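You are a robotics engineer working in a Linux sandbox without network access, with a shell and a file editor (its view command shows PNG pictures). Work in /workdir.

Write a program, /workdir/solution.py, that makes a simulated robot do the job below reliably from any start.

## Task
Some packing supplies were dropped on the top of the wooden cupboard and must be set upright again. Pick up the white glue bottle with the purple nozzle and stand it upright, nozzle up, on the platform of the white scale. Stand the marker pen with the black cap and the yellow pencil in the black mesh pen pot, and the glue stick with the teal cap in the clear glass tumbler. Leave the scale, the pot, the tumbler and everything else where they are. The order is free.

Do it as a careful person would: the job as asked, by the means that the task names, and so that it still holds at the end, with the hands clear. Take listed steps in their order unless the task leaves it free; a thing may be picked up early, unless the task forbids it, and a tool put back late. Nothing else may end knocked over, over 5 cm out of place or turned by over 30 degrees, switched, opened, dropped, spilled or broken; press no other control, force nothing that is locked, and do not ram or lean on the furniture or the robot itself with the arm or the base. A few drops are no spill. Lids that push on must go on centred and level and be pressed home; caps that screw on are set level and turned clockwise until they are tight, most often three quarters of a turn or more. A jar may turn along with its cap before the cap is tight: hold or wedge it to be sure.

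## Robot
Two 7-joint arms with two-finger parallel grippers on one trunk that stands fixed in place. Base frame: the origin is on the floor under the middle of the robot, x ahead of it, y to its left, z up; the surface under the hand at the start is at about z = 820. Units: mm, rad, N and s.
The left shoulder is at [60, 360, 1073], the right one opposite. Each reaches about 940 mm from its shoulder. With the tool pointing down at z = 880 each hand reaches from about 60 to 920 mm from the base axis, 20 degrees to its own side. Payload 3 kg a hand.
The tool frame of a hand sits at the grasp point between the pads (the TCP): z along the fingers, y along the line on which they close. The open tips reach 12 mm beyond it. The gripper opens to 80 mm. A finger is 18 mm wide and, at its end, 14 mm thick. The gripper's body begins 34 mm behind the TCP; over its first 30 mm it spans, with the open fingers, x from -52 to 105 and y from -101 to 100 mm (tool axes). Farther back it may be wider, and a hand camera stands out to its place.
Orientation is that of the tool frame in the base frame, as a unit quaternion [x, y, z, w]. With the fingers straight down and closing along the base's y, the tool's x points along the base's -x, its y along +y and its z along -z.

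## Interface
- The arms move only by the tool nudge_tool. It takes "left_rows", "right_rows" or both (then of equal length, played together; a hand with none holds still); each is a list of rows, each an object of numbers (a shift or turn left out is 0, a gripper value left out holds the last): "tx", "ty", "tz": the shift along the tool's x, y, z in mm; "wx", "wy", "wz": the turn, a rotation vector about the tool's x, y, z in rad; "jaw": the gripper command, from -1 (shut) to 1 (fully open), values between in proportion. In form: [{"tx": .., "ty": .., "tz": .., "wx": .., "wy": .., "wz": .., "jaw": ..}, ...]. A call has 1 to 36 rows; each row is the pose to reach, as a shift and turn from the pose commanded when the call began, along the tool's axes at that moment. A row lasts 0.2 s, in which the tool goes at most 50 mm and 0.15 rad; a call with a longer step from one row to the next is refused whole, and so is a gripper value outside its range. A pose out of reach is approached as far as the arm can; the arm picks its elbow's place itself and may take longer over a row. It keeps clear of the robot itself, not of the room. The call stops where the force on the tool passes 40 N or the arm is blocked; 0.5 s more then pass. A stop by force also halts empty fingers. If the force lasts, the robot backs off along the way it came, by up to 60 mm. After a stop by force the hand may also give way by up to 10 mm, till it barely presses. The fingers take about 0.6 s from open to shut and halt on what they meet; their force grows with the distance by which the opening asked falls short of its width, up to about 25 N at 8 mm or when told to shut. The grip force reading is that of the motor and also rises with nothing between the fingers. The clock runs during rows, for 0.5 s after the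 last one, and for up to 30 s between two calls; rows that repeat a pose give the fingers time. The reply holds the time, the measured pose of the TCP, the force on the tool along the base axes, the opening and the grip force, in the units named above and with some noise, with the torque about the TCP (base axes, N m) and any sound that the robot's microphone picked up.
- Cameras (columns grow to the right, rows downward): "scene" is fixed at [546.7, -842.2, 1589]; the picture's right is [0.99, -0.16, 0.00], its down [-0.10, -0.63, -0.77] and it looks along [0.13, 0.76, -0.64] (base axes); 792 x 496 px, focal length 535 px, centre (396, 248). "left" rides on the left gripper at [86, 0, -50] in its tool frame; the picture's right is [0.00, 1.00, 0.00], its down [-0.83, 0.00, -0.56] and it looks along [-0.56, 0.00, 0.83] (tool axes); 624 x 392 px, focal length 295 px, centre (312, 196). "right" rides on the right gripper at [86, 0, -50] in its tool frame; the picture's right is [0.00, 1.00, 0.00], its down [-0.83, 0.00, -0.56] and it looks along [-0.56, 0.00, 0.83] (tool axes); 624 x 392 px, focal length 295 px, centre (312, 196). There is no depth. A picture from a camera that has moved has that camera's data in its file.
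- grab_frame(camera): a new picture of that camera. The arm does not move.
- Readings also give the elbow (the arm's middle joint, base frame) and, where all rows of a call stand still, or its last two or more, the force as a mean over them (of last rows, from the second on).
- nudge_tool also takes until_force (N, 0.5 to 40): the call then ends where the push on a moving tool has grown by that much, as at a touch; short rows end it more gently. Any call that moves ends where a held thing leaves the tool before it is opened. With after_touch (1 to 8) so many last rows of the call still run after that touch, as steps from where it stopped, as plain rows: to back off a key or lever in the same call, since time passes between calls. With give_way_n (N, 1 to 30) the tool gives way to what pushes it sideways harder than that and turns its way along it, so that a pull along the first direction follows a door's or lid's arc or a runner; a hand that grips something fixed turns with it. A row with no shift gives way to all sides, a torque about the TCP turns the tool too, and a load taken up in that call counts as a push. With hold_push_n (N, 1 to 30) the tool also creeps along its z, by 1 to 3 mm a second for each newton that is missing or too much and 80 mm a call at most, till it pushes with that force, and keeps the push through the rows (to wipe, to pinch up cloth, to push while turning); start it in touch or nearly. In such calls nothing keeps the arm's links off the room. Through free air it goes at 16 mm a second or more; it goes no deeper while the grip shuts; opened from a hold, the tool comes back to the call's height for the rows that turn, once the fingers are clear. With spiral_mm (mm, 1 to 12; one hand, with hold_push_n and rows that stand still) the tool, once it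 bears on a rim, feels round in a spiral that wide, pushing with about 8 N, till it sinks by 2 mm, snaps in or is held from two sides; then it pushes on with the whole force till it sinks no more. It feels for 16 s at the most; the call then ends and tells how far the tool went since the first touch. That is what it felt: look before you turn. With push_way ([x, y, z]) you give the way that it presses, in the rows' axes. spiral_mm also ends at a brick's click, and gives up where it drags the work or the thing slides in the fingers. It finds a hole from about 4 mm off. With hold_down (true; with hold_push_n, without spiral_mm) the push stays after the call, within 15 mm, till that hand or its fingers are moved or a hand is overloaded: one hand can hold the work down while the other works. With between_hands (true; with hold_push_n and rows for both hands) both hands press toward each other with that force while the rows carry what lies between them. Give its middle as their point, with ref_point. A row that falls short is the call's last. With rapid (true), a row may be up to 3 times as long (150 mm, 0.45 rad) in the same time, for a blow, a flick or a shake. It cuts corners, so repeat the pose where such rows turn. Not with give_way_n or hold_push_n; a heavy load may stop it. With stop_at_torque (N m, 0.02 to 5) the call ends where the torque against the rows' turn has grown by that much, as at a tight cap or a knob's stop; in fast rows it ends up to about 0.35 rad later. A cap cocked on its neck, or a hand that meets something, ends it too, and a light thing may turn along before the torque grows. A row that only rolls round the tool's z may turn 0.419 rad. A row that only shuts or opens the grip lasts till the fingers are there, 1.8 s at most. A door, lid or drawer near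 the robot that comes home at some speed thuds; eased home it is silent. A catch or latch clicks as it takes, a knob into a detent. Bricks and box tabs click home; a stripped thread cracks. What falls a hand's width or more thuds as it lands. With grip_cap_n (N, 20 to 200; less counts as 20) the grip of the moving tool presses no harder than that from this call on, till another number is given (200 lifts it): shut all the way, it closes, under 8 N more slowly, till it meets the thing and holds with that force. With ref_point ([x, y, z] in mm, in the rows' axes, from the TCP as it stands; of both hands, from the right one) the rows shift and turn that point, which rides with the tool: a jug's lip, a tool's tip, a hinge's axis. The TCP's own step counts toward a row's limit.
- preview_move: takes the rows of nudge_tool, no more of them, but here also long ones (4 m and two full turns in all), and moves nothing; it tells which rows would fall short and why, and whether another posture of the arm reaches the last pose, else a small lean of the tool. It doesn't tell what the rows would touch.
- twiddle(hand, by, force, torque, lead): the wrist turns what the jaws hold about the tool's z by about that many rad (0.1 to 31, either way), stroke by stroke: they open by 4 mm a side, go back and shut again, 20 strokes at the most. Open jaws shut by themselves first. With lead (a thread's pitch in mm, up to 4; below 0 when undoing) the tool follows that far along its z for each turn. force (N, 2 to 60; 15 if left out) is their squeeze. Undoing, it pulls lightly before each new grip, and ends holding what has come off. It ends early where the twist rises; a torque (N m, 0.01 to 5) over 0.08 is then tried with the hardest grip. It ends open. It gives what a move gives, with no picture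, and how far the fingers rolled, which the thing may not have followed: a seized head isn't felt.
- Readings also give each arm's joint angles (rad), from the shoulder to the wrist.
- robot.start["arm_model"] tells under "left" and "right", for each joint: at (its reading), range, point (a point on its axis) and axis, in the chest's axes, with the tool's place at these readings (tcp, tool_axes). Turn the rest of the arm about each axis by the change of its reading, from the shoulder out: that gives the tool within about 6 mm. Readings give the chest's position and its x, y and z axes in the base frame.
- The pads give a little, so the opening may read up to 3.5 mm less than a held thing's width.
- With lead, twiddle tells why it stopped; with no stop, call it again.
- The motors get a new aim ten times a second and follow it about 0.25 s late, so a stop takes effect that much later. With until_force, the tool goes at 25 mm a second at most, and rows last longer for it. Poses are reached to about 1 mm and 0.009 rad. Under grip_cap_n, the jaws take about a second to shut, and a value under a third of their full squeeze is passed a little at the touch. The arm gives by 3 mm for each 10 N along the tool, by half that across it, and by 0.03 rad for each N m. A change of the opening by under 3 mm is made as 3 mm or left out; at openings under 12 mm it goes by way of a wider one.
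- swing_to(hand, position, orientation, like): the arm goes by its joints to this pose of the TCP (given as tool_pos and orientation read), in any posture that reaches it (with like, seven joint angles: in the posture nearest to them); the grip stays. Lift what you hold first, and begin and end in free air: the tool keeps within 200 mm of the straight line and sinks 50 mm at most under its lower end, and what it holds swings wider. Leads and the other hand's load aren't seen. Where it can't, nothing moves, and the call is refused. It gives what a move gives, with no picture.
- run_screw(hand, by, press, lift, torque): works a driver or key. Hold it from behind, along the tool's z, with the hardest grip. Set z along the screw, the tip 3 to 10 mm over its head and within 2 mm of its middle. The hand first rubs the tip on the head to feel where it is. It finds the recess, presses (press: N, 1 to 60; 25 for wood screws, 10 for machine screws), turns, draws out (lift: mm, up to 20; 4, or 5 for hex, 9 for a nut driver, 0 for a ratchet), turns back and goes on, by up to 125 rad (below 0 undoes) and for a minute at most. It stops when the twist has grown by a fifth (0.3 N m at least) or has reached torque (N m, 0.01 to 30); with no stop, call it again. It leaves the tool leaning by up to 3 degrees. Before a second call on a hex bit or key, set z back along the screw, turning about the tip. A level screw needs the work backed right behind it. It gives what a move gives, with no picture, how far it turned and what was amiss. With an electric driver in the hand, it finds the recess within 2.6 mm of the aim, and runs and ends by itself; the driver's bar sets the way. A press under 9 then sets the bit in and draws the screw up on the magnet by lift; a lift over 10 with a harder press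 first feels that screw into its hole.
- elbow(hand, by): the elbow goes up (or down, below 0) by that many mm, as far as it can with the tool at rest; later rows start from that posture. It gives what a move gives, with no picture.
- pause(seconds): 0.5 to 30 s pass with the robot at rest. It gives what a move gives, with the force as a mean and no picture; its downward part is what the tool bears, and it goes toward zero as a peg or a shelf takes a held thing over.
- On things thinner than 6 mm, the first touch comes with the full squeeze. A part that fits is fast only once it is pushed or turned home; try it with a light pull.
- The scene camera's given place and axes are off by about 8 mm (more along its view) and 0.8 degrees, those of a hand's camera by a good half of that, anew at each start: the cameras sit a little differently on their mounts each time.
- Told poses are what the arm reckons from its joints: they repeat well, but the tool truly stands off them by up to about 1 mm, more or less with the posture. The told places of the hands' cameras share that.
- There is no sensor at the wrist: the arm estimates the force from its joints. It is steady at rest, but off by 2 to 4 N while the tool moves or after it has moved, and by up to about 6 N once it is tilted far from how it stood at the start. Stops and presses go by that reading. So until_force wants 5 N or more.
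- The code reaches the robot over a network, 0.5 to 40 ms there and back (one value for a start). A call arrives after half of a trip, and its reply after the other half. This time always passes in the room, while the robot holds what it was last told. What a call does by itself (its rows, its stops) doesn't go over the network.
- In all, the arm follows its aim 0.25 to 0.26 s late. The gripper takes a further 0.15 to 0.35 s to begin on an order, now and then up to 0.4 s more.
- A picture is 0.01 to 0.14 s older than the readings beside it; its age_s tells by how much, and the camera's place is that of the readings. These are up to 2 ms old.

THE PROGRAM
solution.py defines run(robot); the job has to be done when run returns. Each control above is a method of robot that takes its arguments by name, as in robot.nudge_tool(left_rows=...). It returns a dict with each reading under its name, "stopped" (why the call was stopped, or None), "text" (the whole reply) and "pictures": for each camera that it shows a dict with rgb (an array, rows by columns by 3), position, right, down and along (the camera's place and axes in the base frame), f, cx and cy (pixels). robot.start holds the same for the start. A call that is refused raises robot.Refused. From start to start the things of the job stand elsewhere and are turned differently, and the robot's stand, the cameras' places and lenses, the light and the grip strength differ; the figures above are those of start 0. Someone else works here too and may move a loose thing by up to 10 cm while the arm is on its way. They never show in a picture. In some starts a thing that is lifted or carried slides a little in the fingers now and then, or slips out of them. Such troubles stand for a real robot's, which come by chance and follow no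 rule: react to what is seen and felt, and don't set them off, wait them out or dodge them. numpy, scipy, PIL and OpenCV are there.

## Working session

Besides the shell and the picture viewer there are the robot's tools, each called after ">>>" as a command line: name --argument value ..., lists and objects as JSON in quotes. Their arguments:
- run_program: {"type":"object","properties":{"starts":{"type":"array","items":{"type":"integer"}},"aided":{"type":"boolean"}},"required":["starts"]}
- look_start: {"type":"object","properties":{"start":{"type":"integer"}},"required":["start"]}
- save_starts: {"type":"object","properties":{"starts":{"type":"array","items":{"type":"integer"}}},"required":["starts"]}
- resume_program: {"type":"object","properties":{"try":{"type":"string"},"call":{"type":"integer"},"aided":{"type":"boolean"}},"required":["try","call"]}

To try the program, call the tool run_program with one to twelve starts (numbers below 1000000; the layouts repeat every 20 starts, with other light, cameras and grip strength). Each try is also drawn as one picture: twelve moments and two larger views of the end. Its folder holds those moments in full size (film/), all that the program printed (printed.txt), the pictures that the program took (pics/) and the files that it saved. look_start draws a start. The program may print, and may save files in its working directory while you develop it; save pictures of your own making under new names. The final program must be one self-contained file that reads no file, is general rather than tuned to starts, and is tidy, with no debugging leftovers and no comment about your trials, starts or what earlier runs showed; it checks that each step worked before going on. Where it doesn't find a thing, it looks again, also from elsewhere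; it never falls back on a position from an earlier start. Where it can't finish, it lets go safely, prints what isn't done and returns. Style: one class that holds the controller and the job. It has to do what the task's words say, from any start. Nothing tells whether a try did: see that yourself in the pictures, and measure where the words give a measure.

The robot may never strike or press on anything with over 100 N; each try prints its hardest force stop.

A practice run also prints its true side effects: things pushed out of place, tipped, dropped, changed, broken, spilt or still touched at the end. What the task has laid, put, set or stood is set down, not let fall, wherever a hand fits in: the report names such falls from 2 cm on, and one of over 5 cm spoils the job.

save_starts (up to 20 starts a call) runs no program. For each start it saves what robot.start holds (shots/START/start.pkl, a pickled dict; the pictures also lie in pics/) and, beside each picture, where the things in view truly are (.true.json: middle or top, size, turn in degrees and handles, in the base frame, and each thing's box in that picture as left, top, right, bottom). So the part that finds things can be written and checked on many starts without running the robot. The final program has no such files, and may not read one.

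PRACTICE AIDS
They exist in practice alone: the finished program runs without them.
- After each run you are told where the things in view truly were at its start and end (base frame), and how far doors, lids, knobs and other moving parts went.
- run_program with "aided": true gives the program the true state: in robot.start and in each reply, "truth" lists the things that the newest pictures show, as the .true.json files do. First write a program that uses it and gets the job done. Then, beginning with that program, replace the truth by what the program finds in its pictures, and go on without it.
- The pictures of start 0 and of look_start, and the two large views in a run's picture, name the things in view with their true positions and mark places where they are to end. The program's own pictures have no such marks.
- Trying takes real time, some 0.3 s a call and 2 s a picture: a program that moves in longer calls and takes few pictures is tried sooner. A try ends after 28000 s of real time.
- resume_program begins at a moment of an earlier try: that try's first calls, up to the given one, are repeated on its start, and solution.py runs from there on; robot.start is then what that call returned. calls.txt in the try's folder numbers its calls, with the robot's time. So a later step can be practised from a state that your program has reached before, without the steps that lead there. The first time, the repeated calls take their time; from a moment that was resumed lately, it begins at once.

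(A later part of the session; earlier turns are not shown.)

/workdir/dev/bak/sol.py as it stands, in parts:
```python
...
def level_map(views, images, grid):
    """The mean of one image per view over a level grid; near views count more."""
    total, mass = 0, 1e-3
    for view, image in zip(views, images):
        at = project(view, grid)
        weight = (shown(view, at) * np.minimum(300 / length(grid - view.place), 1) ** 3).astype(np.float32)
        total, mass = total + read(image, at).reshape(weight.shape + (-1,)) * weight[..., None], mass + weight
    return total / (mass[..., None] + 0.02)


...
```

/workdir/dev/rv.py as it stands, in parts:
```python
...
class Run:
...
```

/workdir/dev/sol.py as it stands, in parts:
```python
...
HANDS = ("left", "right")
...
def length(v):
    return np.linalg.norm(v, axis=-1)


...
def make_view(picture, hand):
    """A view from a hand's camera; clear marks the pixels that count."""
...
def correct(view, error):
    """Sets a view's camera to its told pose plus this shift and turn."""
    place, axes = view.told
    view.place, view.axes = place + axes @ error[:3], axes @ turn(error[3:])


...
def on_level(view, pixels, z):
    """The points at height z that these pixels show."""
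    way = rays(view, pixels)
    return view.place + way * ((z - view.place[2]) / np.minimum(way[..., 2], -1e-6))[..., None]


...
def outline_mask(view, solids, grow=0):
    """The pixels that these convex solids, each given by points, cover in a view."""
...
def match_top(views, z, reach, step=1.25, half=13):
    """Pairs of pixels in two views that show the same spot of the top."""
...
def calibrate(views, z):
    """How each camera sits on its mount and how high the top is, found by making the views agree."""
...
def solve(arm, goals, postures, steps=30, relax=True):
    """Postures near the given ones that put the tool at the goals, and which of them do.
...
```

```bash
cd /workdir; head -30 runs/034_start320/log.txt | cut -c1-200; echo ...; sed -n 93,97p runs/034_start320/log.txt | cut -c1-200; sed -n 111,130p runs/034_start320/log.txt | cut -c1-160; grep -n "def calibrate" -B75 -A48 dev/p1_vision.py | sed -n 1,135p
```

```text
 24   20s room z824.2 [534. 986.] [-596.  892.] (4s)
 40   50s room z823.9 [534. 988.] [-596.  890.] (6s)
 40   50s  find pen pot v17 q0.52 [ 849.  -244.8  823.9] t0 err[-3.   0.2] tt0 (2.6s)
 40   50s  find tumbler v17 q0.67 [ 776.5 -357.2  823.9] t0 err[-2.5  0.8] tt0 (2.7s)
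 40   50s  find scale v17 q0.64 [689.  249.  823.9] t0 err[-7. -1.] tt0 (1.2s)
 40   50s  find glue stick v17 q0.67 [795.1 547.9 858.1] t1 err[ 0.1  2.9 -9.9] tt0 (6.2s)
 40   50s  find glue bottle v17 q0.83 [ 703.1 -343.   844.9] t90 err[-2.9 -0.   3.9] tt90 (11.1s)
 40   50s  find marker v17 q0.72 [781.5 468.2 818.9] t88 err[  1.5   2.2 -10.1] tt0 (6.4s)
 40   50s  find pencil v17 q0.58 [716.1  -9.4 827.7] t90 err[-0.9  0.6  3.7] tt1 (6.8s)
 40   50s PLAN glue stick c4: l s40 phi30 w24/50 g3.0 [t31 camv c15.2] @[795.1 547.9 858.1] -> stage l s40 phi30 w24/50 g3.0 [t30 camv c36.8] @[704.  100.  872.4] (2.2s)
 56   99s PLAN glue stick c4: l s22 phi57 w24/50 g0.0 [t57 cam^ c6.8] @[795.1 547.9 858.1] -> stage l s22 phi57 w24/50 g0.0 [t57 cam^ c28.2] @[704.  100.  872.4] (3.2s)
 62  114s  find glue stick v[22] q0.88 [795.2 547.5 872.4] t0 err[0.2 2.5 4.4] tt0 (0.4s)
 66  120s  find glue stick v[23] q1.05 [795.2 548.3 872.4] t0 err[0.2 3.3 4.4] tt0 (0.5s)
 70  125s    INHAND [-21.   -0.2  15.7] w23.8 g30.8 z970.0
 70  131s  take -> True w23.8 F[0.7, 0.1, 2.1]
 70  131s  put stage l s22 phi57 w24/50 g0.0 [t57 cam^ c3.7] @[704.  100.  872.4] (0.1s)
 73  141s   watch d284 el33 side0.59 (4.2s)
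 76  142s  grip v[24, 25] ok=True q0.61 moved[-0.5  0.5 -0.9] 0.3deg tilt0 err[ 0.7 -2.7  2.8] tt0 w23.8 (0.5s)
 76  142s  put stage l s23 phi57 w24/50 g0.0 [t57 cam^ c2.8] @[704.  100.  872.4] (0.1s)
 79  149s    stop[nudge_tool] hand): the force on the tool changed by as much as was asked; the commanded pose now lies on the row's line, as far along as the tool got F[3.4, -0.6, 2.4] z894.7
 82  150s  grip v[26, 27] ok=True q0.68 moved[-1.   1.9 -1.9] 2.1deg tilt2 err[-0.9 -1.2  0.8] tt0 w23.8 (0.5s)
 82  150s  lower -> True dz-0.6
 87  155s  find glue stick v[28, 29] q0.82 [701.9 101.6 872.4] t0 err[-1.1 -1.4  4.4] tt0 (0.8s)
 87  155s PLAN glue stick c4: r s40 phi30 w24/50 g3.0 [t30 camv c3.7] @[701.9 101.6 872.4] -> HOME r s40 phi30 w24/33 g3.0 [t30 camv c14.7] @[ 776.5 -357.2  883.9] (3.2s)
 92  165s  find glue stick v[30] q0.89 [701.1  99.7 872.4] t0 err[-1.9 -3.3  4.4] tt0 (0.4s)
 96  172s  find glue stick v[31] q0.92 [701.3 100.2 872.4] t0 err[-1.7 -2.8  4.4] tt0 (0.5s)
100  177s    INHAND [40.8  1.1 82.5] w0.0 g20.7 z870.0
100  179s    stop[nudge_tool] hand): the held thing left the tool; the commanded pose is now the measured one F[1.7, -2.3, -0.2] z961.8
100  179s BACK OFF RuntimeError: the glue stick slipped out of the fingers
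101  179s    TRUE glue stick moved [ 2.  1. -2.] to [703.0, 103.0, 868.0] tilt 0
...
244  422s REVIEW ['pen pot', 'tumbler']
250  432s  find pen pot v[71, 72] q0.50 [ 847.8 -244.8  823.9] t0 err[-4.2  0.2] tt0 (0.1s)
256  438s  find tumbler v[73, 74] q0.68 [ 774.  -357.2  823.9] t0 err[-5.   0.8] tt0 (0.1s)
256  438s  find glue stick v[73, 74] q0.82 [ 772.6 -357.2  883.9] t0 err[-5.4  1.8  3.9] tt0 (0.9s)
256  438s PLAN marker c4: NONE (4.3s)
298  529s  find pencil v[85, 86] q0.78 [718.2  -9.  815.9] t90 err[ 1.2  1.  -8.1] tt1 (1.0s)
298  529s PLAN pencil c4: NONE (4.7s)
315  556s PLAN pencil c4: NONE (5.0s)
315  556s PLAN pencil c-3: NONE (5.5s)
315  556s PLAN pencil c-10: NONE (4.9s)
315  556s PLAN pencil c-17: NONE (5.1s)
315  556s PLAN pencil c4: NONE (4.5s)
315  556s CLEARING for pencil: NONE (4.5s)
315  556s PLAN pencil c-3: NONE (4.8s)
315  556s CLEARING for pencil: NONE (4.8s)
315  556s PLAN pencil c-10: NONE (4.5s)
315  556s CLEARING for pencil: NONE (4.5s)
315  556s PLAN pencil c-17: NONE (4.7s)
315  556s CLEARING for pencil: NONE (4.7s)
315  556s REVIEW ['pen pot', 'scale', 'tumbler']
322  595s  find pen pot v[92, 93] q0.49 [ 847.8 -243.5  823.9] t0 err[-4.2  1.5] tt0 (0.1s)
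329  606s  find scale v[94, 95] q0.81 [694.  256.5 823.9] t0 err[-2.   6.5] tt0 (0.2s)
329  606s  find glue bottle v[94, 95] q0.68 [709.7 258.4 929.4] t0 err[-2.3  2.4  4.4] tt0 (2.0s)
335  615s  find tumbler v[96, 97] q0.51 [ 775.2 -356.   823.9] t0 err[-3.8  2. ] tt0 (0.1s)
335  615s  find glue stick v[96, 97] q0.78 [ 774.3 -357.6  883.9] t0 err[-3.7  1.4  3.9] tt0 (0.9s)
304-
305-def tint(log):
306-    return log[..., [0, 2]] - log[..., [1]]
307-
308-
309-def colour_cast(views, z):
310-    """A camera's colour cast, from how it shows the wood."""
311-    grid = level_grid(z, 8, (650, 950), (-500, 500))
312-    tints = np.concatenate([tint(draped(view, logarithm(view), grid)[covered(view, grid) > 0]) for view in views])
313-    return np.median(tints[tints[:, 0] - tints[:, 1] > 0.3], 0) - WOOD_TINT
314-
315-
316-def nearby_mean(value, weight, spread=1):
317-    """At each pixel the weighted mean of value nearby, from farther off where there is no weight nearby."""
318-    small = [cv2.resize(a, None, fx=0.25, fy=0.25, interpolation=cv2.INTER_AREA) for a in (value * weight, weight)]
319-    total, mass = 1e-6 * value.mean(), 1e-6
320-    for blur, share in ((2.5 * spread, 1), (8 * spread, 0.05), (30, 0.002)):
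321-        total = total + share * cv2.GaussianBlur(small[0], (0, 0), blur)
322-        mass = mass + share * cv2.GaussianBlur(small[1], (0, 0), blur)
323-    return cv2.resize(total / mass, value.shape[::-1])
324-
325-
326-def classify(view, cast):
327-    """Gives a view its tones: how well each pixel fits each colour class, then its light and its tint."""
328-    log = logarithm(view)
329-    light, (red, blue) = log[..., 1], np.moveaxis(tint(log) - cast.astype(np.float32), -1, 0)
330-    wood = ramp(np.hypot(red - 0.27, blue + 0.3), 0.3, 0.12)
331-    grey = ramp(np.hypot(red + 0.01, blue), 0.3, 0.12)
332-    over = light - nearby_mean(light, wood * view.clear)
333-    layers = (grey * ramp(over, -0.05, 0.3), grey * ramp(over, 0.1, -0.25),
334-              ramp(blue, 0.12, 0.35) * ramp(red, 0, 0.12), ramp(red, -0.17, -0.4) * ramp(np.abs(blue), 0.25, 0.12),
335-              ramp(blue + 0.5 * red, -0.3, -0.6) * ramp(red, -0.15, -0.02), wood, 0 * wood, grey, light, red, blue)
336-    view.tones = np.stack([np.rint(layer * TONE_UNIT).astype(np.int16) for layer in layers], -1)
337-
338-
339-def tones_of(view, which):
340-    return view.tones.take(which, -1) / TONE_UNIT
341-
342-
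343-# ---------------------------------------------------------------- camera calibration
344-
345-def summit(before, peak, after):
346-    """Where between three samples their parabola has its top."""
347-    return 0.5 * (before - after) / np.minimum(before - 2 * peak + after, -1e-9)
348-
349-
350-def match_top(views, z, reach, step=1.25, half=13):
351-    """Pairs of pixels in two views that show the same spot of the top."""
352-    grid, maps = level_grid(z, step), []
353-    for view in views:
354-        light = draped(view, logarithm(view).mean(2), grid, cv2.INTER_CUBIC)
355-        grain = cv2.GaussianBlur(light, (0, 0), 0.8) - cv2.GaussianBlur(light, (0, 0), 4)
356-        valid = cv2.erode(covered(view, grid, 1.3), np.ones((2 * half + 9,) * 2, np.uint8), borderValue=0)
357-        maps.append((grain.astype(np.float16), valid))
358-    which, pixels, wide = [], [], half + reach
359-    for i, (grain, valid) in enumerate(maps):
360-        spots = cv2.goodFeaturesToTrack(grain.astype(np.float32), 70, 1e-4, 18, mask=valid, blockSize=half)
361-        for c, r in [] if spots is None else spots[:, 0].astype(int):
362-            if min(r, c, grain.shape[0] - r - 1, grain.shape[1] - c - 1) < wide:
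363-                continue
364-            patch = grain[r - half:r + half + 1, c - half:c + half + 1].astype(np.float32)
365-            for j, (other, there) in enumerate(maps):
366-                if j == i or not there[r, c]:
367-                    continue
368-                window = other[r - wide:r + wide + 1, c - wide:c + wide + 1].astype(np.float32)
369-                match = cv2.matchTemplate(window, patch, cv2.TM_CCOEFF_NORMED)
370-                _, best, _, (u, v) = cv2.minMaxLoc(match)
371-                if best > 0.7 and 0 < u < 2 * reach and 0 < v < 2 * reach:
372-                    down, right = v + summit(*match[v - 1:v + 2, u]), u + summit(*match[v, u - 1:u + 2])
373-                    shift = np.array([down - reach, right - reach, 0])
374-                    which.append((i, j))
375-                    pixels.append((project(views[i], grid[r, c]), project(views[j], grid[r, c] + step * shift)))
376-    return np.array(which, int).reshape(-1, 2), np.array(pixels).reshape(-1, 2, 2)
377-
378-
379:def calibrate(views, z):
380-    """How each camera sits on its mount and how high the top is, found by making the views agree."""
381-    spread = np.r_[([4.0] * 3 + [0.008] * 3) * 2, ([0.6] * 3 + [0.002] * 3) * len(views), 10.0]
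382-    mix = np.zeros((len(views), 7, len(spread)))
383-    mix[:, 6, -1] = 1
384-    for i, view in enumerate(views):
385-        for start in (6 * HANDS.index(view.hand), 12 + 6 * i):
386-            mix[i, :6, start:start + 6] = np.eye(6)
387-    state, probes = np.zeros(len(spread)), np.diag([0.1] * 3 + [1e-4] * 3 + [0.1])
388-
389-    def land(errors):
390-        spots = np.zeros(which.shape + (2,))
391-        for i, (view, error) in enumerate(zip(views, errors)):
392-            correct(view, error[:6])
393-            spots[which == i] = on_level(view, pixels[which == i], z + error[6])[:, :2]
394-        return spots
395-
396-    for reach, scales in ((14, (6, 4, 3, 2, 1.5, 1, 1)), (4, (1.5, 1, 0.8, 0.8))):
397-        which, pixels = match_top(views, z + state[-1], reach)
398-        for scale in scales:
399-            spots = land(mix @ state)
400-            slopes = np.stack([(land(mix @ state + d) - spots) / d.sum() for d in probes], -1) @ mix[which]
401-            gap = spots[:, 0] - spots[:, 1]
402-            weight = 1 / (1 + (gap ** 2).sum(1) / scale ** 2)
403-            lhs = ((slopes[:, 0] - slopes[:, 1]) * weight[:, None, None]).reshape(-1, len(spread)) * spread
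404-            rhs = lhs.T @ (gap * weight[:, None]).ravel() + state / spread
405-            state = state - spread * np.linalg.solve(lhs.T @ lhs + np.eye(len(spread)), rhs)
406-        land(mix @ state)
407-    return dict(zip(HANDS, state[:12].reshape(2, 6))), z + state[-1]
408-
409-
410-# ---------------------------------------------------------------- finding things
411-
412-def level_map(views, which, grid):
413-    """The means of these tones over a level grid; near views count more."""
414-    total, mass = 0, 0.021
415-    for view in views:
416-        weight = covered(view, grid) * nearness(view, grid)
417-        total, mass = total + cv2.split(draped(view, tones_of(view, which), grid)) * weight[None], mass + weight
418-    return total / mass
419-
420-
421-def slid(image, cells):
422-    """The image as read that many cells (rows, columns) farther on."""
423-    return cv2.warpAffine(image, np.float32([[1, 0, cells[1]], [0, 1, cells[0]]]), image.shape[1::-1],
424-                          flags=cv2.INTER_LINEAR | cv2.WARP_INVERSE_MAP)
425-
426-
427-def peaks(score, count, apart):
```

```bash
cd /workdir/dev; sed -n 427,647p p1_vision.py; grep -h "^ *[0-9]* *[0-9]*s room" ../runs/0{15,17,19,23,26}_start*/log.txt | awk 'NR%2==0{print substr($4,2)}' | sort -n | tr '\n' ' '
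```

```text
def peaks(score, count, apart):
    """Rows and columns of the highest scores that lie apart."""
    score, found = score.copy(), []
    for _ in range(count):
        r, c = np.unravel_index(score.argmax(), score.shape)
        found.append((r, c))
        score[max(r - apart, 0):r + apart + 1, max(c - apart, 0):c + apart + 1] = -9
    return found


def search(shape, views, z, x, y, leaning, step=3.0):
    """The likeliest poses of a shape that lies, stands or maybe leans on the top, by its colours."""
    colours = [c for c in np.unique(shape.colours) if c != PLAIN]
    grid, levels = level_grid(z, step, x, y), {}

    def tone(colour, point):
        height = round((point[2] - z) / 12) * 12 if point[2] - z > 25 else round((point[2] - z) / 4) * 4
        if height not in levels:
            levels[height] = level_map(views, colours, level_grid(z + height, step, x, y))
        return slid(levels[height][colours.index(colour)], point[:2] / step)

    along = np.linspace(4 - shape.half, shape.half - 4, 12)
    colour = shape.rows[np.searchsorted(shape.rows[:, 0], along) - 1, 3].astype(int)
    aims = [(0, 0)] + [(a, t) for t in (15, 30, 45, 65) for a in range(0, 360, 20) if leaning]
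    aims += [(a, 90) for a in range(0, 360, 5)] + [(0, 180)]
    poses = [resting(shape, frame(np.zeros(3), heading(a, t), heading(a + 90)), z) for a, t in aims]
    best, which = np.full(grid.shape[:2], -9.0), np.zeros(grid.shape[:2], int)
    for k, pose in enumerate(poses):
        score = 1.0
        for c in colours:
            contrast = -sum(tone(c, pose[:3, 3] + s * pose[:3, 2]) for s in along[colour == PLAIN])
            for s in along[colour == c]:
                point, side = pose[:3, 3] + s * pose[:3, 2], (half_width(shape, s) + 7) * pose[:3, 0]
                contrast = contrast + tone(c, point) - 0.4 * (tone(c, point + side) + tone(c, point - side))
            score = score * np.maximum(contrast / (colour == c).sum(), 0.02)
        which[score > best] = k
        best = np.maximum(best, score)
    return [shifted(poses[which[r, c]], grid[r, c] * (1, 1, 0)) for r, c in peaks(best, 5, 4)]


def edge_points(shape, pose, view):
    """Points of a shape's contour and colour borders in a view, their outward ways, the colours in and outside."""
    points, normals, eye = shape.points, shape.normals, (view.place - pose[:3, 3]) @ pose[:3, :3]
    facing = (normals * unit(eye - points)).sum(-1)
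    colours = np.broadcast_to(shape.colours[:, None], facing.shape)
    found = []
    for axis in (0, 1):
        after = np.roll(facing, -1, axis)
        cut = facing * after < 0
        cut[-1] &= axis == 1
        share = (facing[cut] / (facing[cut] - after[cut]))[:, None]
        spot, way = (a[cut] + share * (np.roll(a, -1, axis)[cut] - a[cut]) for a in (points, normals))
        found.append((spot, way, colours[cut], np.full(len(spot), PLAIN)))
    for ring in np.flatnonzero(np.diff(shape.colours)) + 1:
        spot = points[ring][facing[ring] > 0.3]
        found.append((spot, np.tile(UP, (len(spot), 1)), np.full(len(spot), shape.colours[ring - 1]),
                      np.full(len(spot), shape.colours[ring])))
    spot, way, inside, outside = (np.concatenate(part) for part in zip(*found))
    if not shape.round:  # The bottle's cap may hide its body.
        sights = spot + np.arange(8, 100, 8)[:, None, None] * unit(eye - spot)
        keep = (thing_gap(shape, np.eye(4), sights).min(0) > -1) & (length(eye - spot) > 35)
        spot, way, inside, outside = (a[keep] for a in (spot, way, inside, outside))
    return moved(pose, spot), way @ pose[:3, :3].T, inside, outside


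def find_edges(shape, pose, view, reach, known):
    """For each edge point in a view: how far off (mm) the picture has that edge, how clearly, and how clearly here."""
    spot, way, inside, outside = edge_points(shape, pose, view)
    if len(spot) < 4:
        return None
    at, sight = project(view, spot), unit(spot - view.place)
    keep = shown(view, at[None])[0] & (length(np.cross(way, sight)) > 0.3)
    if keep.sum() < 4:
        return None
    spot, way, inside, outside, at, sight = (a[keep] for a in (spot, way, inside, outside, at, sight))
    way = unit(way - sight * (way * sight).sum(1, keepdims=True))
    across = project(view, spot + way) - at
    zoom = np.minimum(length(across), 1.3)
    wide = max(int(reach * np.median(zoom)), 2)
    steps = np.arange(-wide - 3, wide + 4)
    line = at[:, None] + steps[:, None] * (across / zoom[:, None])[:, None]
    tones, there, each = read(view.tones, line) / TONE_UNIT, shown(view, line), np.arange(len(spot))
    step = (tones[:, :-6] + tones[:, 1:-5] + tones[:, 2:-4] - tones[:, 4:-2] - tones[:, 5:-1] - tones[:, 6:]) / 3
    plain = np.tanh(length(step[..., LIGHT:] / (0.5, 0.35, 0.35)))
    classed = (step[each, :, inside] - step[each, :, outside]) / np.where(outside == PLAIN, 1, 2)[:, None]
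    if known:
        neutral, beside = (inside <= BLACK)[:, None], (outside <= BLACK)[:, None]
        in_shade = np.where(neutral & beside, np.tanh(step[..., LIGHT] * (outside - inside)[:, None] / 0.6),
                            0.8 * step[..., GREY] * (1.0 * neutral - beside))
        classed = np.where(neutral | beside, np.maximum(classed, in_shade), classed)
    clarity = (0.6 * classed + 0.4 * plain) * there[:, :-6] * there[:, 6:]
    k = (clarity * (1 - 0.3 * (steps[3:-3] / wide) ** 2))[:, 1:-1].argmax(1) + 1
    off = k - wide + np.clip(summit(clarity[each, k - 1], clarity[each, k], clarity[each, k + 1]), -0.5, 0.5)
    blending = tones[each, :, inside][:, [wide + 1, wide + 5]].min(1) * (inside <= BLACK) * (outside == PLAIN)
    here = np.maximum(clarity[:, wide - 1:wide + 2].max(1), 0.5 * blending)
    return spot, way, off / zoom, np.maximum(clarity[each, k], 0), zoom, here, inside


def pencil_ends(pose, views):
    """How well a pencil's ends suit this pose (1 at best): neither is yellow, and the eraser is pink."""
    ends = pose[:3, 3] + np.outer((-88, -84, -80, 67, 73, 79, 83), pose[:3, 2])[None]
    seen = np.array([shown(view, project(view, ends))[0] for view in views])
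    tones = np.array([read(view.tones, project(view, ends))[0] for view in views]) / TONE_UNIT
    yellow = (tones[..., YELLOW] * seen).sum(0) / (seen.sum(0) + 1e-6)
    pink = ramp(tones[..., RED] + tones[..., BLUE], 0.05, 0.25) * seen
    return 0.92 + 0.08 * pink[:, -2:].max() - yellow.mean()


def fit(shape, pose, views, freedom, known=False, reaches=REACHES):
    """Fits a shape's edges to the views. Each row of freedom is a likely error: a shift and a turn about its middle.

    Gives the pose and how well it fits (0 to 1). Of a thing known to be about there, less is asked."""
    state, pose = np.zeros(len(freedom)), pose.copy()
    for reach in reaches:
        edges = [e for e in (find_edges(shape, pose, view, reach, known) for view in views) if e]
        if not edges:
            return pose, 0.0
        spot, way, off, clarity, zoom, here, colour = (np.concatenate(part) for part in zip(*edges))
        source = np.repeat(np.arange(len(edges)), [len(e[0]) for e in edges])
        slope = np.hstack([way, np.cross(spot - pose[:3, 3], way)]) @ freedom.T
        change = np.zeros(len(freedom))
        for scale in (reach, reach / 2, reach / 3):
            weight = (clarity * zoom / (1 + ((off - slope @ change) / scale) ** 2)) ** 2
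            weight /= np.maximum(np.bincount(source, weight) / VIEW_WEIGHT, 1)[source]
            lhs = slope.T @ (slope * weight[:, None]) + np.eye(len(freedom))
            change = np.linalg.solve(lhs, slope.T @ (off * weight) - state)
        state, twist = state + change, change @ freedom
        pose[:3, 3] += twist[:3]
        pose[:3, :3] = turn(twist[3:]) @ pose[:3, :3]
    unseen, parts = 0.6 if known else 0.35, [colour == c for c in np.unique(shape.colours) if c != PLAIN]
    each = [np.average(here[part], weights=zoom[part]) if part.sum() > 3 else unseen for part in parts]
    quality = float(np.sqrt(max(min(each), 0) * max(each))) * min(len(spot) / 30, 1)
    return pose, quality * pencil_ends(pose, views) if shape is SHAPES["pencil"] else quality


def loose(shift=10.0, angle=0.2):
    """The freedom of a fit in which a thing may be off every way."""
    return np.diag([shift] * 3 + [angle] * 3)


def shows_depth(views, point):
    """Whether the views see a point from different sides."""
    views = [view for view in views if (np.abs(project(view, point) - view.mid) < view.mid + 20).all()]
    sights = [unit(point - view.place) for view in views]
    return len(sights) > 1 and length(np.ptp(sights, axis=0)) > 0.2


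def settle(shape, pose, views, z, known=False):
    """Fits a shape that lies or stands flat at height z. Other poses count if they are known or seen in depth."""
    deep = shows_depth(views, pose[:3, 3])
    pose, quality = fit(shape, pose, views, loose() if deep else loose(2, 0.02), known)
    tilt, low = tilt_of(pose[:3, 2]), lowest(shape, pose) - z
    if askew(pose) < 13 and -15 < low < (6 if known and not deep else 15):
        lying = 45 < tilt < 135
        axis = pose[:3, 2] * ((1, 1, 0) if lying else UP)
        across = pose[:3, 0] + 1e-6 if not lying else UP if abs(pose[2, 0]) > 0.7 else np.cross(UP, axis)
        flat, freedom = frame(pose[:3, 3], axis, across), loose(2, 0.1) if known and not deep else loose()
        again = fit(shape, resting(shape, flat, z), views, freedom[[0, 1, 5]], known, (8, 5, 4, 3, 3))
        if again[1] > quality - 0.12:
            return again
    return pose, quality * (1 if known else 0.9 if deep and low > -25 else 0.5)


def fit_evenly(shape, pose, views, freedom, reaches=REACHES):
    """Fits a known thing and rates the fit so that no view is outvoted; one that shows nothing counts as unsure."""
    pose, quality = fit(shape, pose, views, freedom, True, reaches)
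    edges = [e for e in (find_edges(shape, pose, view, 3, True) for view in views) if e]
    gains = [min(len(here) / 30, 1) * (np.average(here, weights=zoom) - 0.4) for *_, zoom, here, _ in edges]
    return pose, (quality + 0.4 + sum(gains) / len(views)) / 2


def fit_held(shape, pose, tool, views):
    """Fits a thing that may have slid or swung between the pads. A swing shows well only from the side."""
    (x, y, z), axis, arm = tool[:3, :3].T, pose[:3, 2], pose[:3, 3] - tool[:3, 3]
    spine = np.outer(np.linspace(-1, 1, 11), shape.half * UP)
    aside = any(share_shown(view, moved(pose, spine)) * abs(unit(pose[:3, 3] - view.place) @ y) > 0.25
                for view in views)
    shifts = (4 * axis, (4 if aside else 1.5) * np.cross(y, axis), y)
    turns = (0.02 * x, (0.15 if aside else 0.02) * y, 0.02 * z, 0.1 * axis)
    freedom = np.array([np.r_[way, 0, 0, 0] for way in shifts] + [np.r_[np.cross(way, arm), way] for way in turns])
    fits = [fit_evenly(shape, pose, views, loose(0.5, 0.005), (3, 3))]
    angles = (0, 12, -12, 25, -25, 40, -40) if aside or not shape.round else (0,)
    for angle, slides, enough in [(a, (0, -9, 9, -18, 18), 0.7) for a in angles] + [(0, (-27, 27, -36, 36), 0.45)]:
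        swung = tool @ frame(np.zeros(3), heading(0, angle), (1, 0, 0)) @ np.linalg.inv(tool) @ pose
        if len(fits) > 1 and max(quality for _, quality in fits) >= enough:
            continue
        for slide in slides:
            there, quality = fit_evenly(shape, shifted(swung, slide * swung[:3, 2]), views, freedom)
            fits.append((there, quality - 0.1 * ramp(length(moved(there - pose, spine)).max(), 2, 15)))
    return max(fits, key=lambda fitted: fitted[1])


def rim_scores(views, cup, z, x, y, step=1.25):
    """Over a grid of middles: how much of the thin dark ring of a cup's rim shows there."""
    grid = level_grid(z + cup.height - 0.7, step, (x[0] - 50, x[1] + 50), (y[0] - 50, y[1] + 50))
    ways = heading(np.arange(0, 180, 22.5))[:, :2]
    total, mass, score = np.zeros((len(ways),) + grid.shape[:2], np.float32), 0, 0
    for view in views:
        weight = cv2.erode(covered(view, grid), np.ones((9, 9), np.uint8)) * nearness(view, grid)
        light = draped(view, tones_of(view, LIGHT), grid, cv2.INTER_CUBIC)
        for ridge, way in zip(total, ways * (2 + cup.wall) / step):
            ridge += weight * np.clip((np.minimum(slid(light, way), slid(light, -way)) - light) / 0.2, 0, 1)
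        mass += weight
    total /= mass + 0.02
    for k, way in enumerate(heading(np.arange(0, 360, 7.5))[:, :2] / step):
        ridge = total[round(k / 3) % len(ways)]
        score = score + slid(ridge, way * cup.radius) - slid(ridge, way * (cup.radius + 8))
    return grid, score / 48


def find_cup(name, views, z, x, y, poses):
    """The pose of the pen pot (a rim over a dark floor) or of the tumbler (a rim over none), and how well it fits."""
    grid, score = rim_scores(views, CUPS[name], z, x, y)
    grid[..., 2] = z + 3
    dark = ramp(cv2.blur(level_map(views, [BLACK], grid)[0], (37, 37)), 0.25, 0.55)
    merit = score * (0.2 + dark if name == "pen pot" else 1.2 - dark)
    for cup in CUPS.keys() & poses.keys():
        far = length(grid[..., :2] - poses[cup][:2, 3])
        merit *= np.where(far < 8, 1.6, 1) if cup == name else far > 60
    r, c = peaks(merit, 1, 1)[0]
    return frame(np.r_[grid[r, c, :2], z], UP, (1, 0, 0)), score[r, c]
819.1 819.5 819.7 819.7 819.8 819.8 819.8 819.9 819.9 819.9 820.0 820.1 820.1 820.1 820.1 820.1 820.2 820.2 820.2 820.2 820.2 820.2 820.2 820.4 820.5 820.5 820.5 820.6 820.6 820.6 820.6 820.6 820.6 820.7 820.7 820.7 820.7 820.8 820.8 820.8 820.9 820.9 820.9 821.0 821.0 821.0 821.1 821.1 821.1 821.2 821.3 821.3 821.5 821.7 821.7 821.9 
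```

```bash
cd /workdir/dev; sed -n 1,135p p1b_scene.py; cat rv.py; sed -n 215,303p p1_vision.py
```

```text
def find_scale(views, z, x, y, step=2.5):
    """The pose of the scale, its x axis pointing from the display to the pan, and how well it fits."""
    grid = level_grid(z + SCALE.height, step, (x[0] - 150, x[1] + 150), (y[0] - 150, y[1] + 150))
    white = np.subtract(*level_map(views, [WHITE, WOOD], grid))
    cells = np.moveaxis(np.mgrid[-60:61, -60:61], 0, -1) * step

    def match(angle):
        inset = (SCALE.half - np.abs(cells @ turn(np.radians(angle) * UP)[:2, :2])).min(-1)
        kernel = np.clip(inset / step, -1, 1) * ramp(inset, -14, -10) * np.where(inset > 12, 0.15, 1)
        score = cv2.filter2D(white, -1, kernel / np.abs(kernel).sum(), borderType=cv2.BORDER_CONSTANT)
        return score.max(), angle, peaks(score, 1, 1)[0]

    rough = max(match(angle) for angle in range(0, 180, 6))[1]
    score, angle, (r, c) = max(match(rough + change) for change in range(-3, 4))
    pose = frame(np.r_[grid[r, c, :2], z], UP, heading(angle))
    deck = moved(pose, level_grid(SCALE.height, 5, (-85, 86), (-60, 61)))
    detail = np.abs(np.diff(level_map(views, [LIGHT], deck)[0], axis=1))
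    return frame(pose[:3, 3], UP, pose[:3, 0] * np.sign(detail[:4].sum() - detail[-4:].sum() + 1e-9)), score


def floor_under(world, pose):
    """The height of what a thing in this pose would rest on."""
    for name, base in world.poses.items():
        off = (pose[:3, 3] - base[:3, 3]) @ base[:3, :2]
        if name in CUPS and length(off) < CUPS[name].radius and pose[2, 3] < world.z + CUPS[name].height:
            return world.z + CUPS[name].floor
        if name == "scale" and (np.abs(off) < SCALE.half).all():
            return world.z + SCALE.height
    return world.z


def on_pan(world, scale, spins):
    """Poses of the bottle standing in the middle of the scale's pan."""
    poses = frame(scale[:3, 3] + SCALE.pan_shift * scale[:3, 0], UP, heading(spins))
    return resting(SHAPES["glue bottle"], poses, world.z + SCALE.height)


def home_poses(world, name):
    """Poses in which a thing may have come to rest at its home."""
    shape, home, ways = SHAPES[name], world.poses[HOMES[name]], np.arange(0, 360, 30)
    if HOMES[name] == "scale":
        return list(on_pan(world, home, ways[:6]))
    if HOMES[name] == "tumbler":
        return [resting(shape, home, world.z + CUPS["tumbler"].floor)]
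    foot, axes = home[:3, 3] - (35 - half_width(shape, -shape.half)) * heading(ways), heading(ways, 30)
    return list(resting(shape, frame(foot + shape.half * axes, axes, UP), world.z + CUPS["pen pot"].floor))


def guess_poses(world, name, views, x, y):
    """Poses from which to fit a thing within these ranges."""
    shape, wide, middle = SHAPES[name], SHAPES[name].half + 10, np.array([np.mean(x), np.mean(y), world.z])
    x, y = (x[0] - wide, x[1] + wide), (y[0] - wide, y[1] + wide)
    guesses = search(shape, views, world.z, x, y, shows_depth(views, middle))
    if name == "pencil":
        guesses += [shifted(guess, -13 * guess[:3, 2]) @ np.diag([1, -1, -1, 1]) for guess in guesses[:3]]
    if not shape.round:
        guesses += [guess @ frame(np.zeros(3), UP, heading(roll)) for guess in guesses[:2] for roll in (45, 90, 135)]
    home = world.poses.get(HOMES[name])
    return guesses + (home_poses(world, name) if home is not None and length(home[:3, 3] - middle) < 130 else [])


def in_a_wall(world, shape, pose):
    """Whether a shape that lies in this pose would pass through the wall of a cup."""
    spine = moved(pose, np.outer(np.linspace(-0.9, 0.9, 40), shape.half * UP))
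    spine = spine[spine[:, 2] < world.z + 50, :2]
    gaps = [length(spine - world.poses[cup][:2, 3]) - CUPS[cup].radius for cup in CUPS.keys() & world.poses.keys()]
    return tilt_of(pose[:3, 2]) > 60 and (np.abs(gaps) < 2).any()


def find(world, name, views, x, y):
    """The likeliest pose of a thing within these ranges, and how well it fits. What is known of it is given credit."""
    known = world.poses.get(name)
    if name == "scale":
        pose, quality = find_scale(views, world.z, x, y)
        about_face = known is not None and pose[:3, 0] @ known[:3, 0] < -0.8
        return pose @ np.diag([-1, -1, 1, 1]) if about_face else pose, quality
    if name in CUPS:
        return find_cup(name, views, world.z, x, y, world.poses)

    def best(guesses, expected):
        fits = [settle(SHAPES[name], guess, views, floor_under(world, guess), expected) for guess in guesses]
        fits = [(pose, quality - 0.3 * in_a_wall(world, SHAPES[name], pose)) for pose, quality in fits]
        return max(fits, key=lambda fitted: fitted[1])

    found = best(guess_poses(world, name, views, x, y), False)
    if known is not None:
        pose, quality = best([known] + (home_poses(world, name) if is_home(world, name) else []), True)
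        if quality > found[1] - 0.05:
            return pose, quality + 0.12
    return found


def solid(name, pose):
    """Points whose hull covers a thing."""
    if name in SHAPES:
        return moved(pose, SHAPES[name].points[:, ::2].reshape(-1, 3))
    if name in CUPS:
        ring = heading(np.arange(0, 360, 15)) * (CUPS[name].radius + 2)
        return moved(pose, np.vstack([ring, ring + (CUPS[name].height + 4) * UP]))
    return moved(pose, np.stack(combinations((-1, 1), (-1, 1), (0, 1)), -1) * np.r_[SCALE.half, SCALE.height])


def is_home(world, name, pose=None):
    """Whether a thing stands where it belongs, as it was last found or in the given pose."""
    pose, home = world.poses.get(name) if pose is None else pose, world.poses.get(HOMES[name])
    if pose is None or home is None:
        return False
    tilt, low = tilt_of(pose[:3, 2]), lowest(SHAPES[name], pose) - world.z
    if HOMES[name] in CUPS:
        foot = pose[:3, 3] - np.sign(pose[2, 2]) * SHAPES[name].half * pose[:3, 2]
        inside = length((foot - home[:3, 3])[:2]) < CUPS[HOMES[name]].radius + 6
        return inside and min(tilt, 180 - tilt) < 50 and low < 35
    off = (pose[:3, 3] - home[:3, 3]) @ home[:3, :2] - (SCALE.pan_shift, 0)
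    return tilt < 10 and np.abs(off).max() < SCALE.pan_half - 33 and abs(low - SCALE.height) < 12


# ---------------------------------------------------------------- the cupboard and its clutter

def find_top(views, z, step=2.0):
    """The ranges of x and y that the cupboard's top covers."""
    grid = level_grid(z, step)
    wood, light = level_map(views, [WOOD, LIGHT], grid)
    xs, ys = grid[:, 0, 0].astype(float), grid[0, :, 1].astype(float)
    middle = np.abs(ys) < 400
    back = xs[np.flatnonzero(np.percentile(wood[:, middle], 75, axis=1) > 0.5)[-1]]
    edge = np.abs(np.median(light[3:, middle] - light[:-3, middle], axis=1))
    front = xs[2 + np.argmax(edge * (xs[3:] > back - 550) * (xs[3:] < back - 350))]
    across = ys[np.percentile(wood[(xs > back - 200) & (xs < back)], 75, axis=0) > 0.5]
    return (front, back), (across[0], across[-1])


def agreement(views, z):
    """Over a level grid: how well the views agree on the pattern there (1 at best)."""
"""load a run's records: R=load('007_start1'); R.view(id) ; draw overlays"""
import pickle,sys,glob,numpy as np,cv2,sol as M
from lib import sheet
from scipy.spatial.transform import Rotation as Rot
np.set_printoptions(precision=1,suppress=True,linewidth=200)
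NAMES={'glue stick':'glue stick','glue bottle':'craft glue bottle','marker':'marker pen','pencil':'pencil','scale':'kitchen scale','pen pot':'pen pot','tumbler':'tumbler'}
class Run:
    def __init__(s,name):
        d=sorted(glob.glob('/workdir/runs/'+name+'*'))[0]; f=open(d+'/views.pkl','rb'); s.recs=[]; s.raw={}
        while True:
            try: r=pickle.load(f)
            except EOFError: break
            if r[0]=='view': s.raw[r[1]]=r[2]
            else: s.recs.append(r)
        c=[r for r in s.recs if r[0]=='clutter']
        s.cams=c[-1][2]['cams'] if c else {}; s.casts=c[-1][2]['casts'] if c else None; s.cl=c
    def view(s,i):
        d=s.raw[i]; v=M.make_view(d['pic'],d['hand']); v.id=i; v.robot=d['robot']; v.rgb=d['pic']['rgb']; M.correct(v,d['mount'])
        if i in s.cams: v.place,v.axes=s.cams[i]
        v.clear=(~M.outline_mask(v,v.robot,8)).astype(np.uint8); M.classify(v,d['cast'] if i not in s.cams and d['cast'] is not None else s.casts[d['hand']]); v.truth=d['truth']
        return v
    def world(s,rec):
        w=rec[2]['world']; w.caution=getattr(w,'caution',4.); c=[r for r in s.cl if r[1]<=rec[1]][-1][2]
        held=np.unpackbits(c['held'])[:np.prod(c['shape'])].reshape(c['shape'])>0
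        w.clutter=M.distances(held)-np.maximum(M.distances(~held)-7,0); w.failed=getattr(w,'failed',[]); return w
    def finds(s,name=None): return [r for r in s.recs if r[0]=='find' and name in(None,r[2]['name'])]
def draw(v,items,zoom=1,crop=None):
    im=v.rgb.copy(); im[v.clear==0]=im[v.clear==0]*0.6+np.array([60,0,0]); im=cv2.resize(im,None,fx=zoom,fy=zoom,interpolation=cv2.INTER_CUBIC)
    for name,P,col in items:
        pts=M.edge_points(M.SHAPES[name],P,v)[0] if name in M.SHAPES else M.solid(name,P)
        for p in M.project(v,pts):
            if np.abs(p).max()<3000: cv2.circle(im,tuple(np.rint((p+.5)*zoom-.5).astype(int)),1,col,-1)
    return im
if __name__=='__main__':
    R=Run(sys.argv[1]); ids=[int(a) for a in sys.argv[2].split(',')]; ims=[]
    for i in ids:
        v=R.view(i); it=[(r[2]['name'],r[2]['result'][0],(0,255,0)) for r in R.finds() if i in r[2]['ids'] and len(r[2]['ids'])<5]
        it+=[(r[2]['held'].name,r[2]['tool']@np.linalg.inv(r[2]['held'].grasp.pose),(255,255,0)) for r in R.recs if r[0]=='grip' and i in r[2]['ids']]
        ims.append(draw(v,it))
    sheet(ims,'a',2 if len(ims)<5 else 3,1.0 if len(ims)<5 else .85,ids)
def make_view(picture, hand):
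    """A view from a hand's camera; clear marks the pixels that count."""
    axes = Rotation.from_matrix(np.stack([picture["right"], picture["down"], picture["along"]], 1)).as_matrix()
    view = Record(hand=hand, f=picture["f"], mid=np.array([picture["cx"], picture["cy"]]) - 0.5,
                  told=(np.array(picture["position"], float), axes),
                  rgb=picture["rgb"], clear=np.ones(picture["rgb"].shape[:2], np.uint8))
    correct(view, np.zeros(6))
    return view


def correct(view, error):
    """Sets a view's camera to its told pose plus this shift and turn."""
    place, axes = view.told
    view.place, view.axes = place + axes @ error[:3], axes @ turn(error[3:])


def project(view, points):
    local = (points - view.place) @ view.axes
    return view.mid + view.f * local[..., :2] / np.maximum(local[..., 2:], 1e-3)


def rays(view, pixels):
    return np.concatenate([(pixels - view.mid) / view.f, np.ones(pixels.shape[:-1] + (1,))], -1) @ view.axes.T


def on_level(view, pixels, z):
    """The points at height z that these pixels show."""
    way = rays(view, pixels)
    return view.place + way * ((z - view.place[2]) / np.minimum(way[..., 2], -1e-6))[..., None]


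def read(image, pixels, how=cv2.INTER_LINEAR):
    return cv2.remap(image, np.clip(pixels, -9, 9999).astype(np.float32), None, how)


def shown(view, pixels):
    """Which of these pixels lie in the clear part of a view."""
    return read(view.clear, pixels, cv2.INTER_NEAREST) > 0


def share_shown(view, points):
    return shown(view, project(view, points[None])).mean()


def outline_mask(view, solids, grow=0):
    """The pixels that these convex solids, each given by points, cover in a view."""
    mask = np.zeros(view.clear.shape, np.uint8)
    for points in solids:
        points = points[(points - view.place) @ view.axes[:, 2] > 10]
        if len(points) > 2:
            cv2.fillConvexPoly(mask, cv2.convexHull(np.rint(project(view, points)).astype(np.int32)), 1)
    return cv2.dilate(mask, np.ones((2 * grow + 1,) * 2, np.uint8)) > 0


def hiding(view, solids):
    """A view without the pixels that these solids cover."""
    return altered(view, clear=view.clear * ~outline_mask(view, solids, 4))


def level_grid(z, step, x=ROOM_X, y=ROOM_Y):
    return np.stack(np.broadcast_arrays(np.arange(*x, step)[:, None], np.arange(*y, step), z), -1).astype(np.float32)


def draped(view, image, grid, how=cv2.INTER_LINEAR):
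    """An image of a view as it falls on a level grid."""
    corner = grid[0, 0].astype(float)
    steps = (grid[[0, -1], [-1, 0]] - corner) / (np.array(grid.shape[1::-1])[:, None] - 1)
    local = np.vstack([steps, corner - view.place]) @ view.axes
    warp = np.c_[view.f * local[:, :2] + view.mid * local[:, 2:], local[:, 2]].T
    image = cv2.warpPerspective(image, warp, grid.shape[1::-1], flags=how | cv2.WARP_INVERSE_MAP)
    image[grid @ view.axes[:, 2].astype(np.float32) < view.place @ view.axes[:, 2]] = 0
    return image


def covered(view, grid, slant=np.inf):
    """Where a view shows a level grid, at most at that slant (mm aside for each mm down)."""
    off = grid - view.place.astype(np.float32)
    steep = np.hypot(off[..., 0], off[..., 1]) < -slant * off[..., 2]
    return draped(view, view.clear, grid, cv2.INTER_NEAREST) * steep


def nearness(view, grid):
    """How much a view counts at each point of a grid."""
    return np.minimum(300 / length(grid - view.place.astype(np.float32)), 1) ** 3


def logarithm(view):
    return np.log(cv2.GaussianBlur(view.rgb.astype(np.float32), (0, 0), 0.6) + 8)
```

```bash
cd /workdir/dev; export OMP_NUM_THREADS=1; cat > c320.py <<'EOF'
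import sys,numpy as np,sol as M
from rv import Run
np.set_printoptions(precision=1,suppress=True,linewidth=200)
def views_of(R,n=17):
    V=[]
    for i in range(n):
        d=R.raw[i]; v=M.make_view(d['pic'],d['hand']); v.id=i; v.robot=d['robot']; v.clear=(~M.outline_mask(v,v.robot,8)).astype(np.uint8); V.append(v)
    return V
def report(V,z,reach=4):
    w,p=M.match_top(V,z,reach); s=np.zeros(w.shape+(2,))
    for i,v in enumerate(V): s[w==i]=M.on_level(v,p[w==i],z)[:,:2]
    g=M.length(s[:,0]-s[:,1]); H=np.array([v.hand=='left' for v in V]); k=H[w].sum(1)
    print('  matches',len(w),'RR/LR/LL',[(int((k==j).sum()),round(float(np.median(g[k==j])),2)) for j in range(3)],'per view',np.bincount(w.ravel(),minlength=len(V)))
    return w,s,g
if __name__=='__main__':
  for name in sys.argv[1:]:
    R=Run(name); V=views_of(R); m,z=M.calibrate(V,820.)
    print(name,'z',round(z,1),{h[0]:np.r_[e[:3],e[3:]*1000] for h,e in m.items()}); report(V,z)
    print('  per-view dev',np.array([np.abs(np.r_[(v.place-v.told[0])@v.told[1]-m[v.hand][:3]]).max() for v in V]))
EOF
python c320.py 034_start320 026_start280 026_start281 031_start296 2>&1 | cut -c1-250; python rv.py 034 0,1,4,5,8,9
```

```text
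034_start320 z 823.6 {'l': array([ 3.4,  3.6, -4.9, -1.3, -7.7, -1.3]), 'r': array([ 5.6,  0.9, -0.2,  1.9, -1.1, -7.5])}
  matches 1466 RR/LR/LL [(578, 0.44), (200, 0.3), (688, 1.67)] per view [360 298 226 264 256 193 151  66 172  53 154 195 214  73 128  15 114]
  per-view dev [1.1 0.5 0.6 0.2 0.5 0.2 0.7 0.3 1.  0.4 0.8 0.3 0.3 0.1 0.6 0.1 0.8]
026_start280 z 820.2 {'l': array([ 2.5,  1.4, -1. , -7.5, -2.1, -1.9]), 'r': array([-1.4,  1.6, -2.8,  6.9, -0.3,  0.7])}
  matches 1706 RR/LR/LL [(568, 0.55), (289, 0.19), (849, 0.4)] per view [339 322 270 290 308 208 173  75 233  61 250 190 226  53 183  90 141]
  per-view dev [0.1 0.2 0.2 0.3 0.4 0.2 0.1 0.1 0.1 0.1 0.1 0.1 0.2 0.1 0.1 0.1 0.2]
026_start281 z 821.5 {'l': array([-2.4,  1. ,  0.9,  0.6,  3.5,  0.8]), 'r': array([-3.1,  2.4, 10.5,  1.6,  3.3, 11.2])}
  matches 1633 RR/LR/LL [(462, 0.4), (300, 0.18), (871, 0.25)] per view [340 291 285 245 301 171 162  63 257  50 232 137 219  48 176 126 163]
  per-view dev [0.4 0.2 0.2 0.4 0.3 0.1 0.2 0.3 0.2 0.1 0.2 0.1 0.  0.2 0.3 0.1 0.2]
031_start296 z 821.5 {'l': array([ 1.1,  1.8,  1.2,  3.7, -3.8,  6.2]), 'r': array([-1.8, -1.7, -3. ,  1. , -6.5,  0.8])}
  matches 2014 RR/LR/LL [(927, 0.45), (110, 0.14), (977, 0.23)] per view [332 358 243 313 276 296 143 153 303 109 377 263 263  75 134 216 174]
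  per-view dev [0.4 0.4 0.3 0.4 0.2 0.  0.1 0.2 0.2 0.2 0.4 0.1 0.2 0.2 0.2 0.3 0.2]
```

View /workdir/view/a.png

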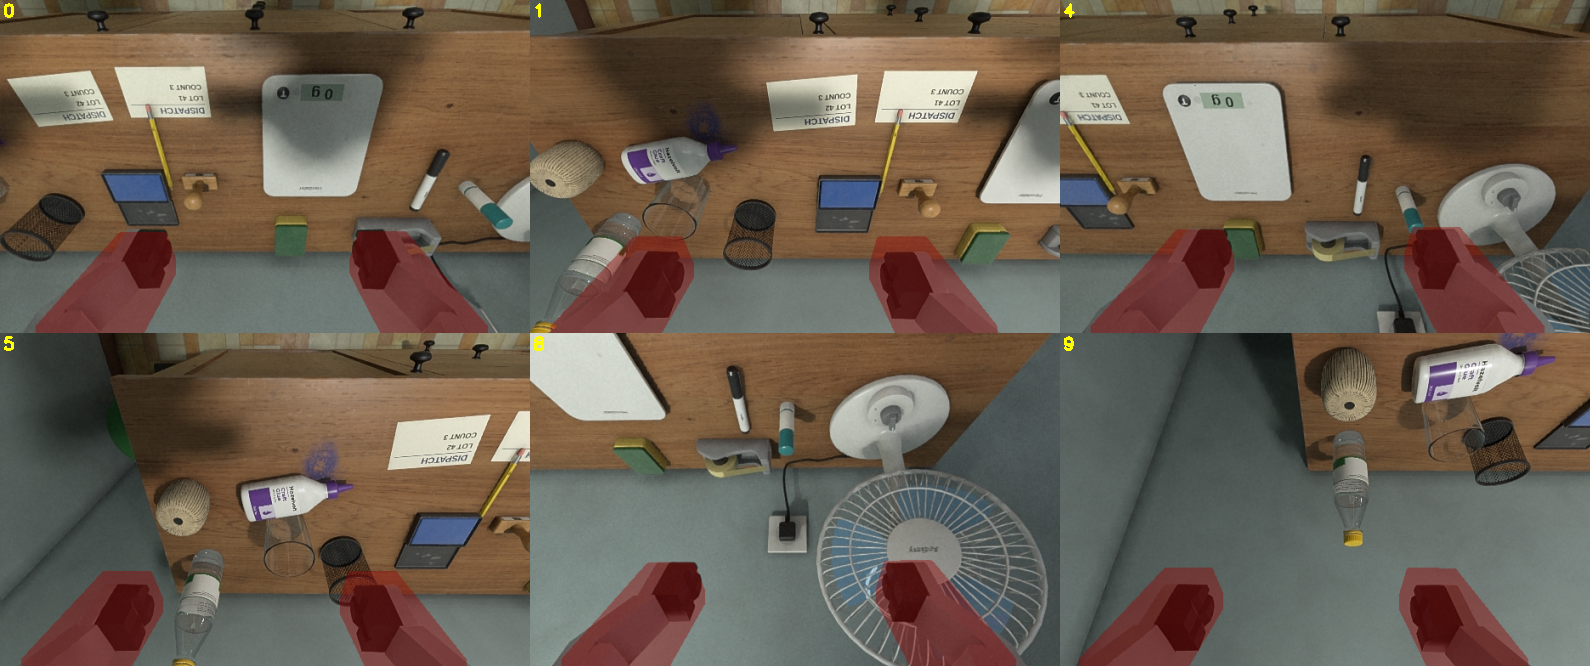

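```bash
cd /workdir/dev; export OMP_NUM_THREADS=1; cat > c320b.py <<'EOF'
from c320 import *
def calib(views,z,init,rounds):
    spread = np.r_[([4.0] * 3 + [0.008] * 3) * 2, ([0.6] * 3 + [0.002] * 3) * len(views), 10.0]
    mix = np.zeros((len(views), 7, len(spread))); mix[:, 6, -1] = 1
    for i, view in enumerate(views):
        for start in (6 * M.HANDS.index(view.hand), 12 + 6 * i): mix[i, :6, start:start + 6] = np.eye(6)
    state, probes = np.zeros(len(spread)), np.diag([0.1] * 3 + [1e-4] * 3 + [0.1]); state[2],state[8]=init
    for v,e in zip(views,mix@state): M.correct(v,e[:6])
    def land(errors):
        spots = np.zeros(which.shape + (2,))
        for i, (view, error) in enumerate(zip(views, errors)):
            M.correct(view, error[:6]); spots[which == i] = M.on_level(view, pixels[which == i], z + error[6])[:, :2]
        return spots
    for reach, scales in rounds:
        which, pixels = M.match_top(views, z + state[-1], reach)
        for scale in scales:
            spots = land(mix @ state)
            slopes = np.stack([(land(mix @ state + d) - spots) / d.sum() for d in probes], -1) @ mix[which]
            gap = spots[:, 0] - spots[:, 1]; weight = 1 / (1 + (gap ** 2).sum(1) / scale ** 2)
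            lhs = ((slopes[:, 0] - slopes[:, 1]) * weight[:, None, None]).reshape(-1, len(spread)) * spread
            rhs = lhs.T @ (gap * weight[:, None]).ravel() + state / spread
            state = state - spread * np.linalg.solve(lhs.T @ lhs + np.eye(len(spread)), rhs)
        land(mix @ state)
    return state,z+state[-1]
R0=((14, (6, 4, 3, 2, 1.5, 1, 1)), (4, (1.5, 1, 0.8, 0.8)))
if __name__=='__main__':
    R=Run('034_start320'); V=views_of(R)
    for init in ((0,0),(-12,0),(12,0)):
        s,z=calib(V,820.,init,R0); print(init,'z %.1f'%z,np.r_[s[:3],s[3:6]*1e3],np.r_[s[6:9],s[9:12]*1e3]); w,sp,g=report(V,z)
        H=np.array([v.hand=='left' for v in V])[w].all(1); good=H&(g<.8)
        print('   LL inliers',good.sum(),'on scale',(np.abs(sp[good,0]-[696,250])<[120,95]).all(1).sum())
EOF
python c320b.py 2>&1 | cut -c1-200
```

```text
(0, 0) z 823.6 [ 3.4  3.6 -4.9 -1.3 -7.7 -1.3] [ 5.6  0.9 -0.2  1.9 -1.1 -7.5]
  matches 1466 RR/LR/LL [(578, 0.44), (200, 0.3), (688, 1.67)] per view [360 298 226 264 256 193 151  66 172  53 154 195 214  73 128  15 114]
   LL inliers 148 on scale 33
(-12, 0) z 820.4 [  6.4   3.4  -6.2  -2.3 -16.3  -5. ] [ 5.1 -0.3 -0.   2.4 -1.4 -6.8]
  matches 1424 RR/LR/LL [(563, 0.45), (298, 0.3), (563, 2.0)] per view [320 326 319 288 227 204 102  61 156  50 107 189 238  68 108  16  69]
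   LL inliers 132 on scale 2
(12, 0) z 823.1 [ 0.5  3.6 -1.3 -2.2 -1.2  1.7] [ 5.9  0.7 -1.3  1.8 -2.5 -4.8]
  matches 1418 RR/LR/LL [(563, 0.44), (152, 2.39), (703, 2.12)] per view [307 282 225 259 272 179 168  59 173  46 143 183 203  67 112  43 115]
   LL inliers 125 on scale 32
```

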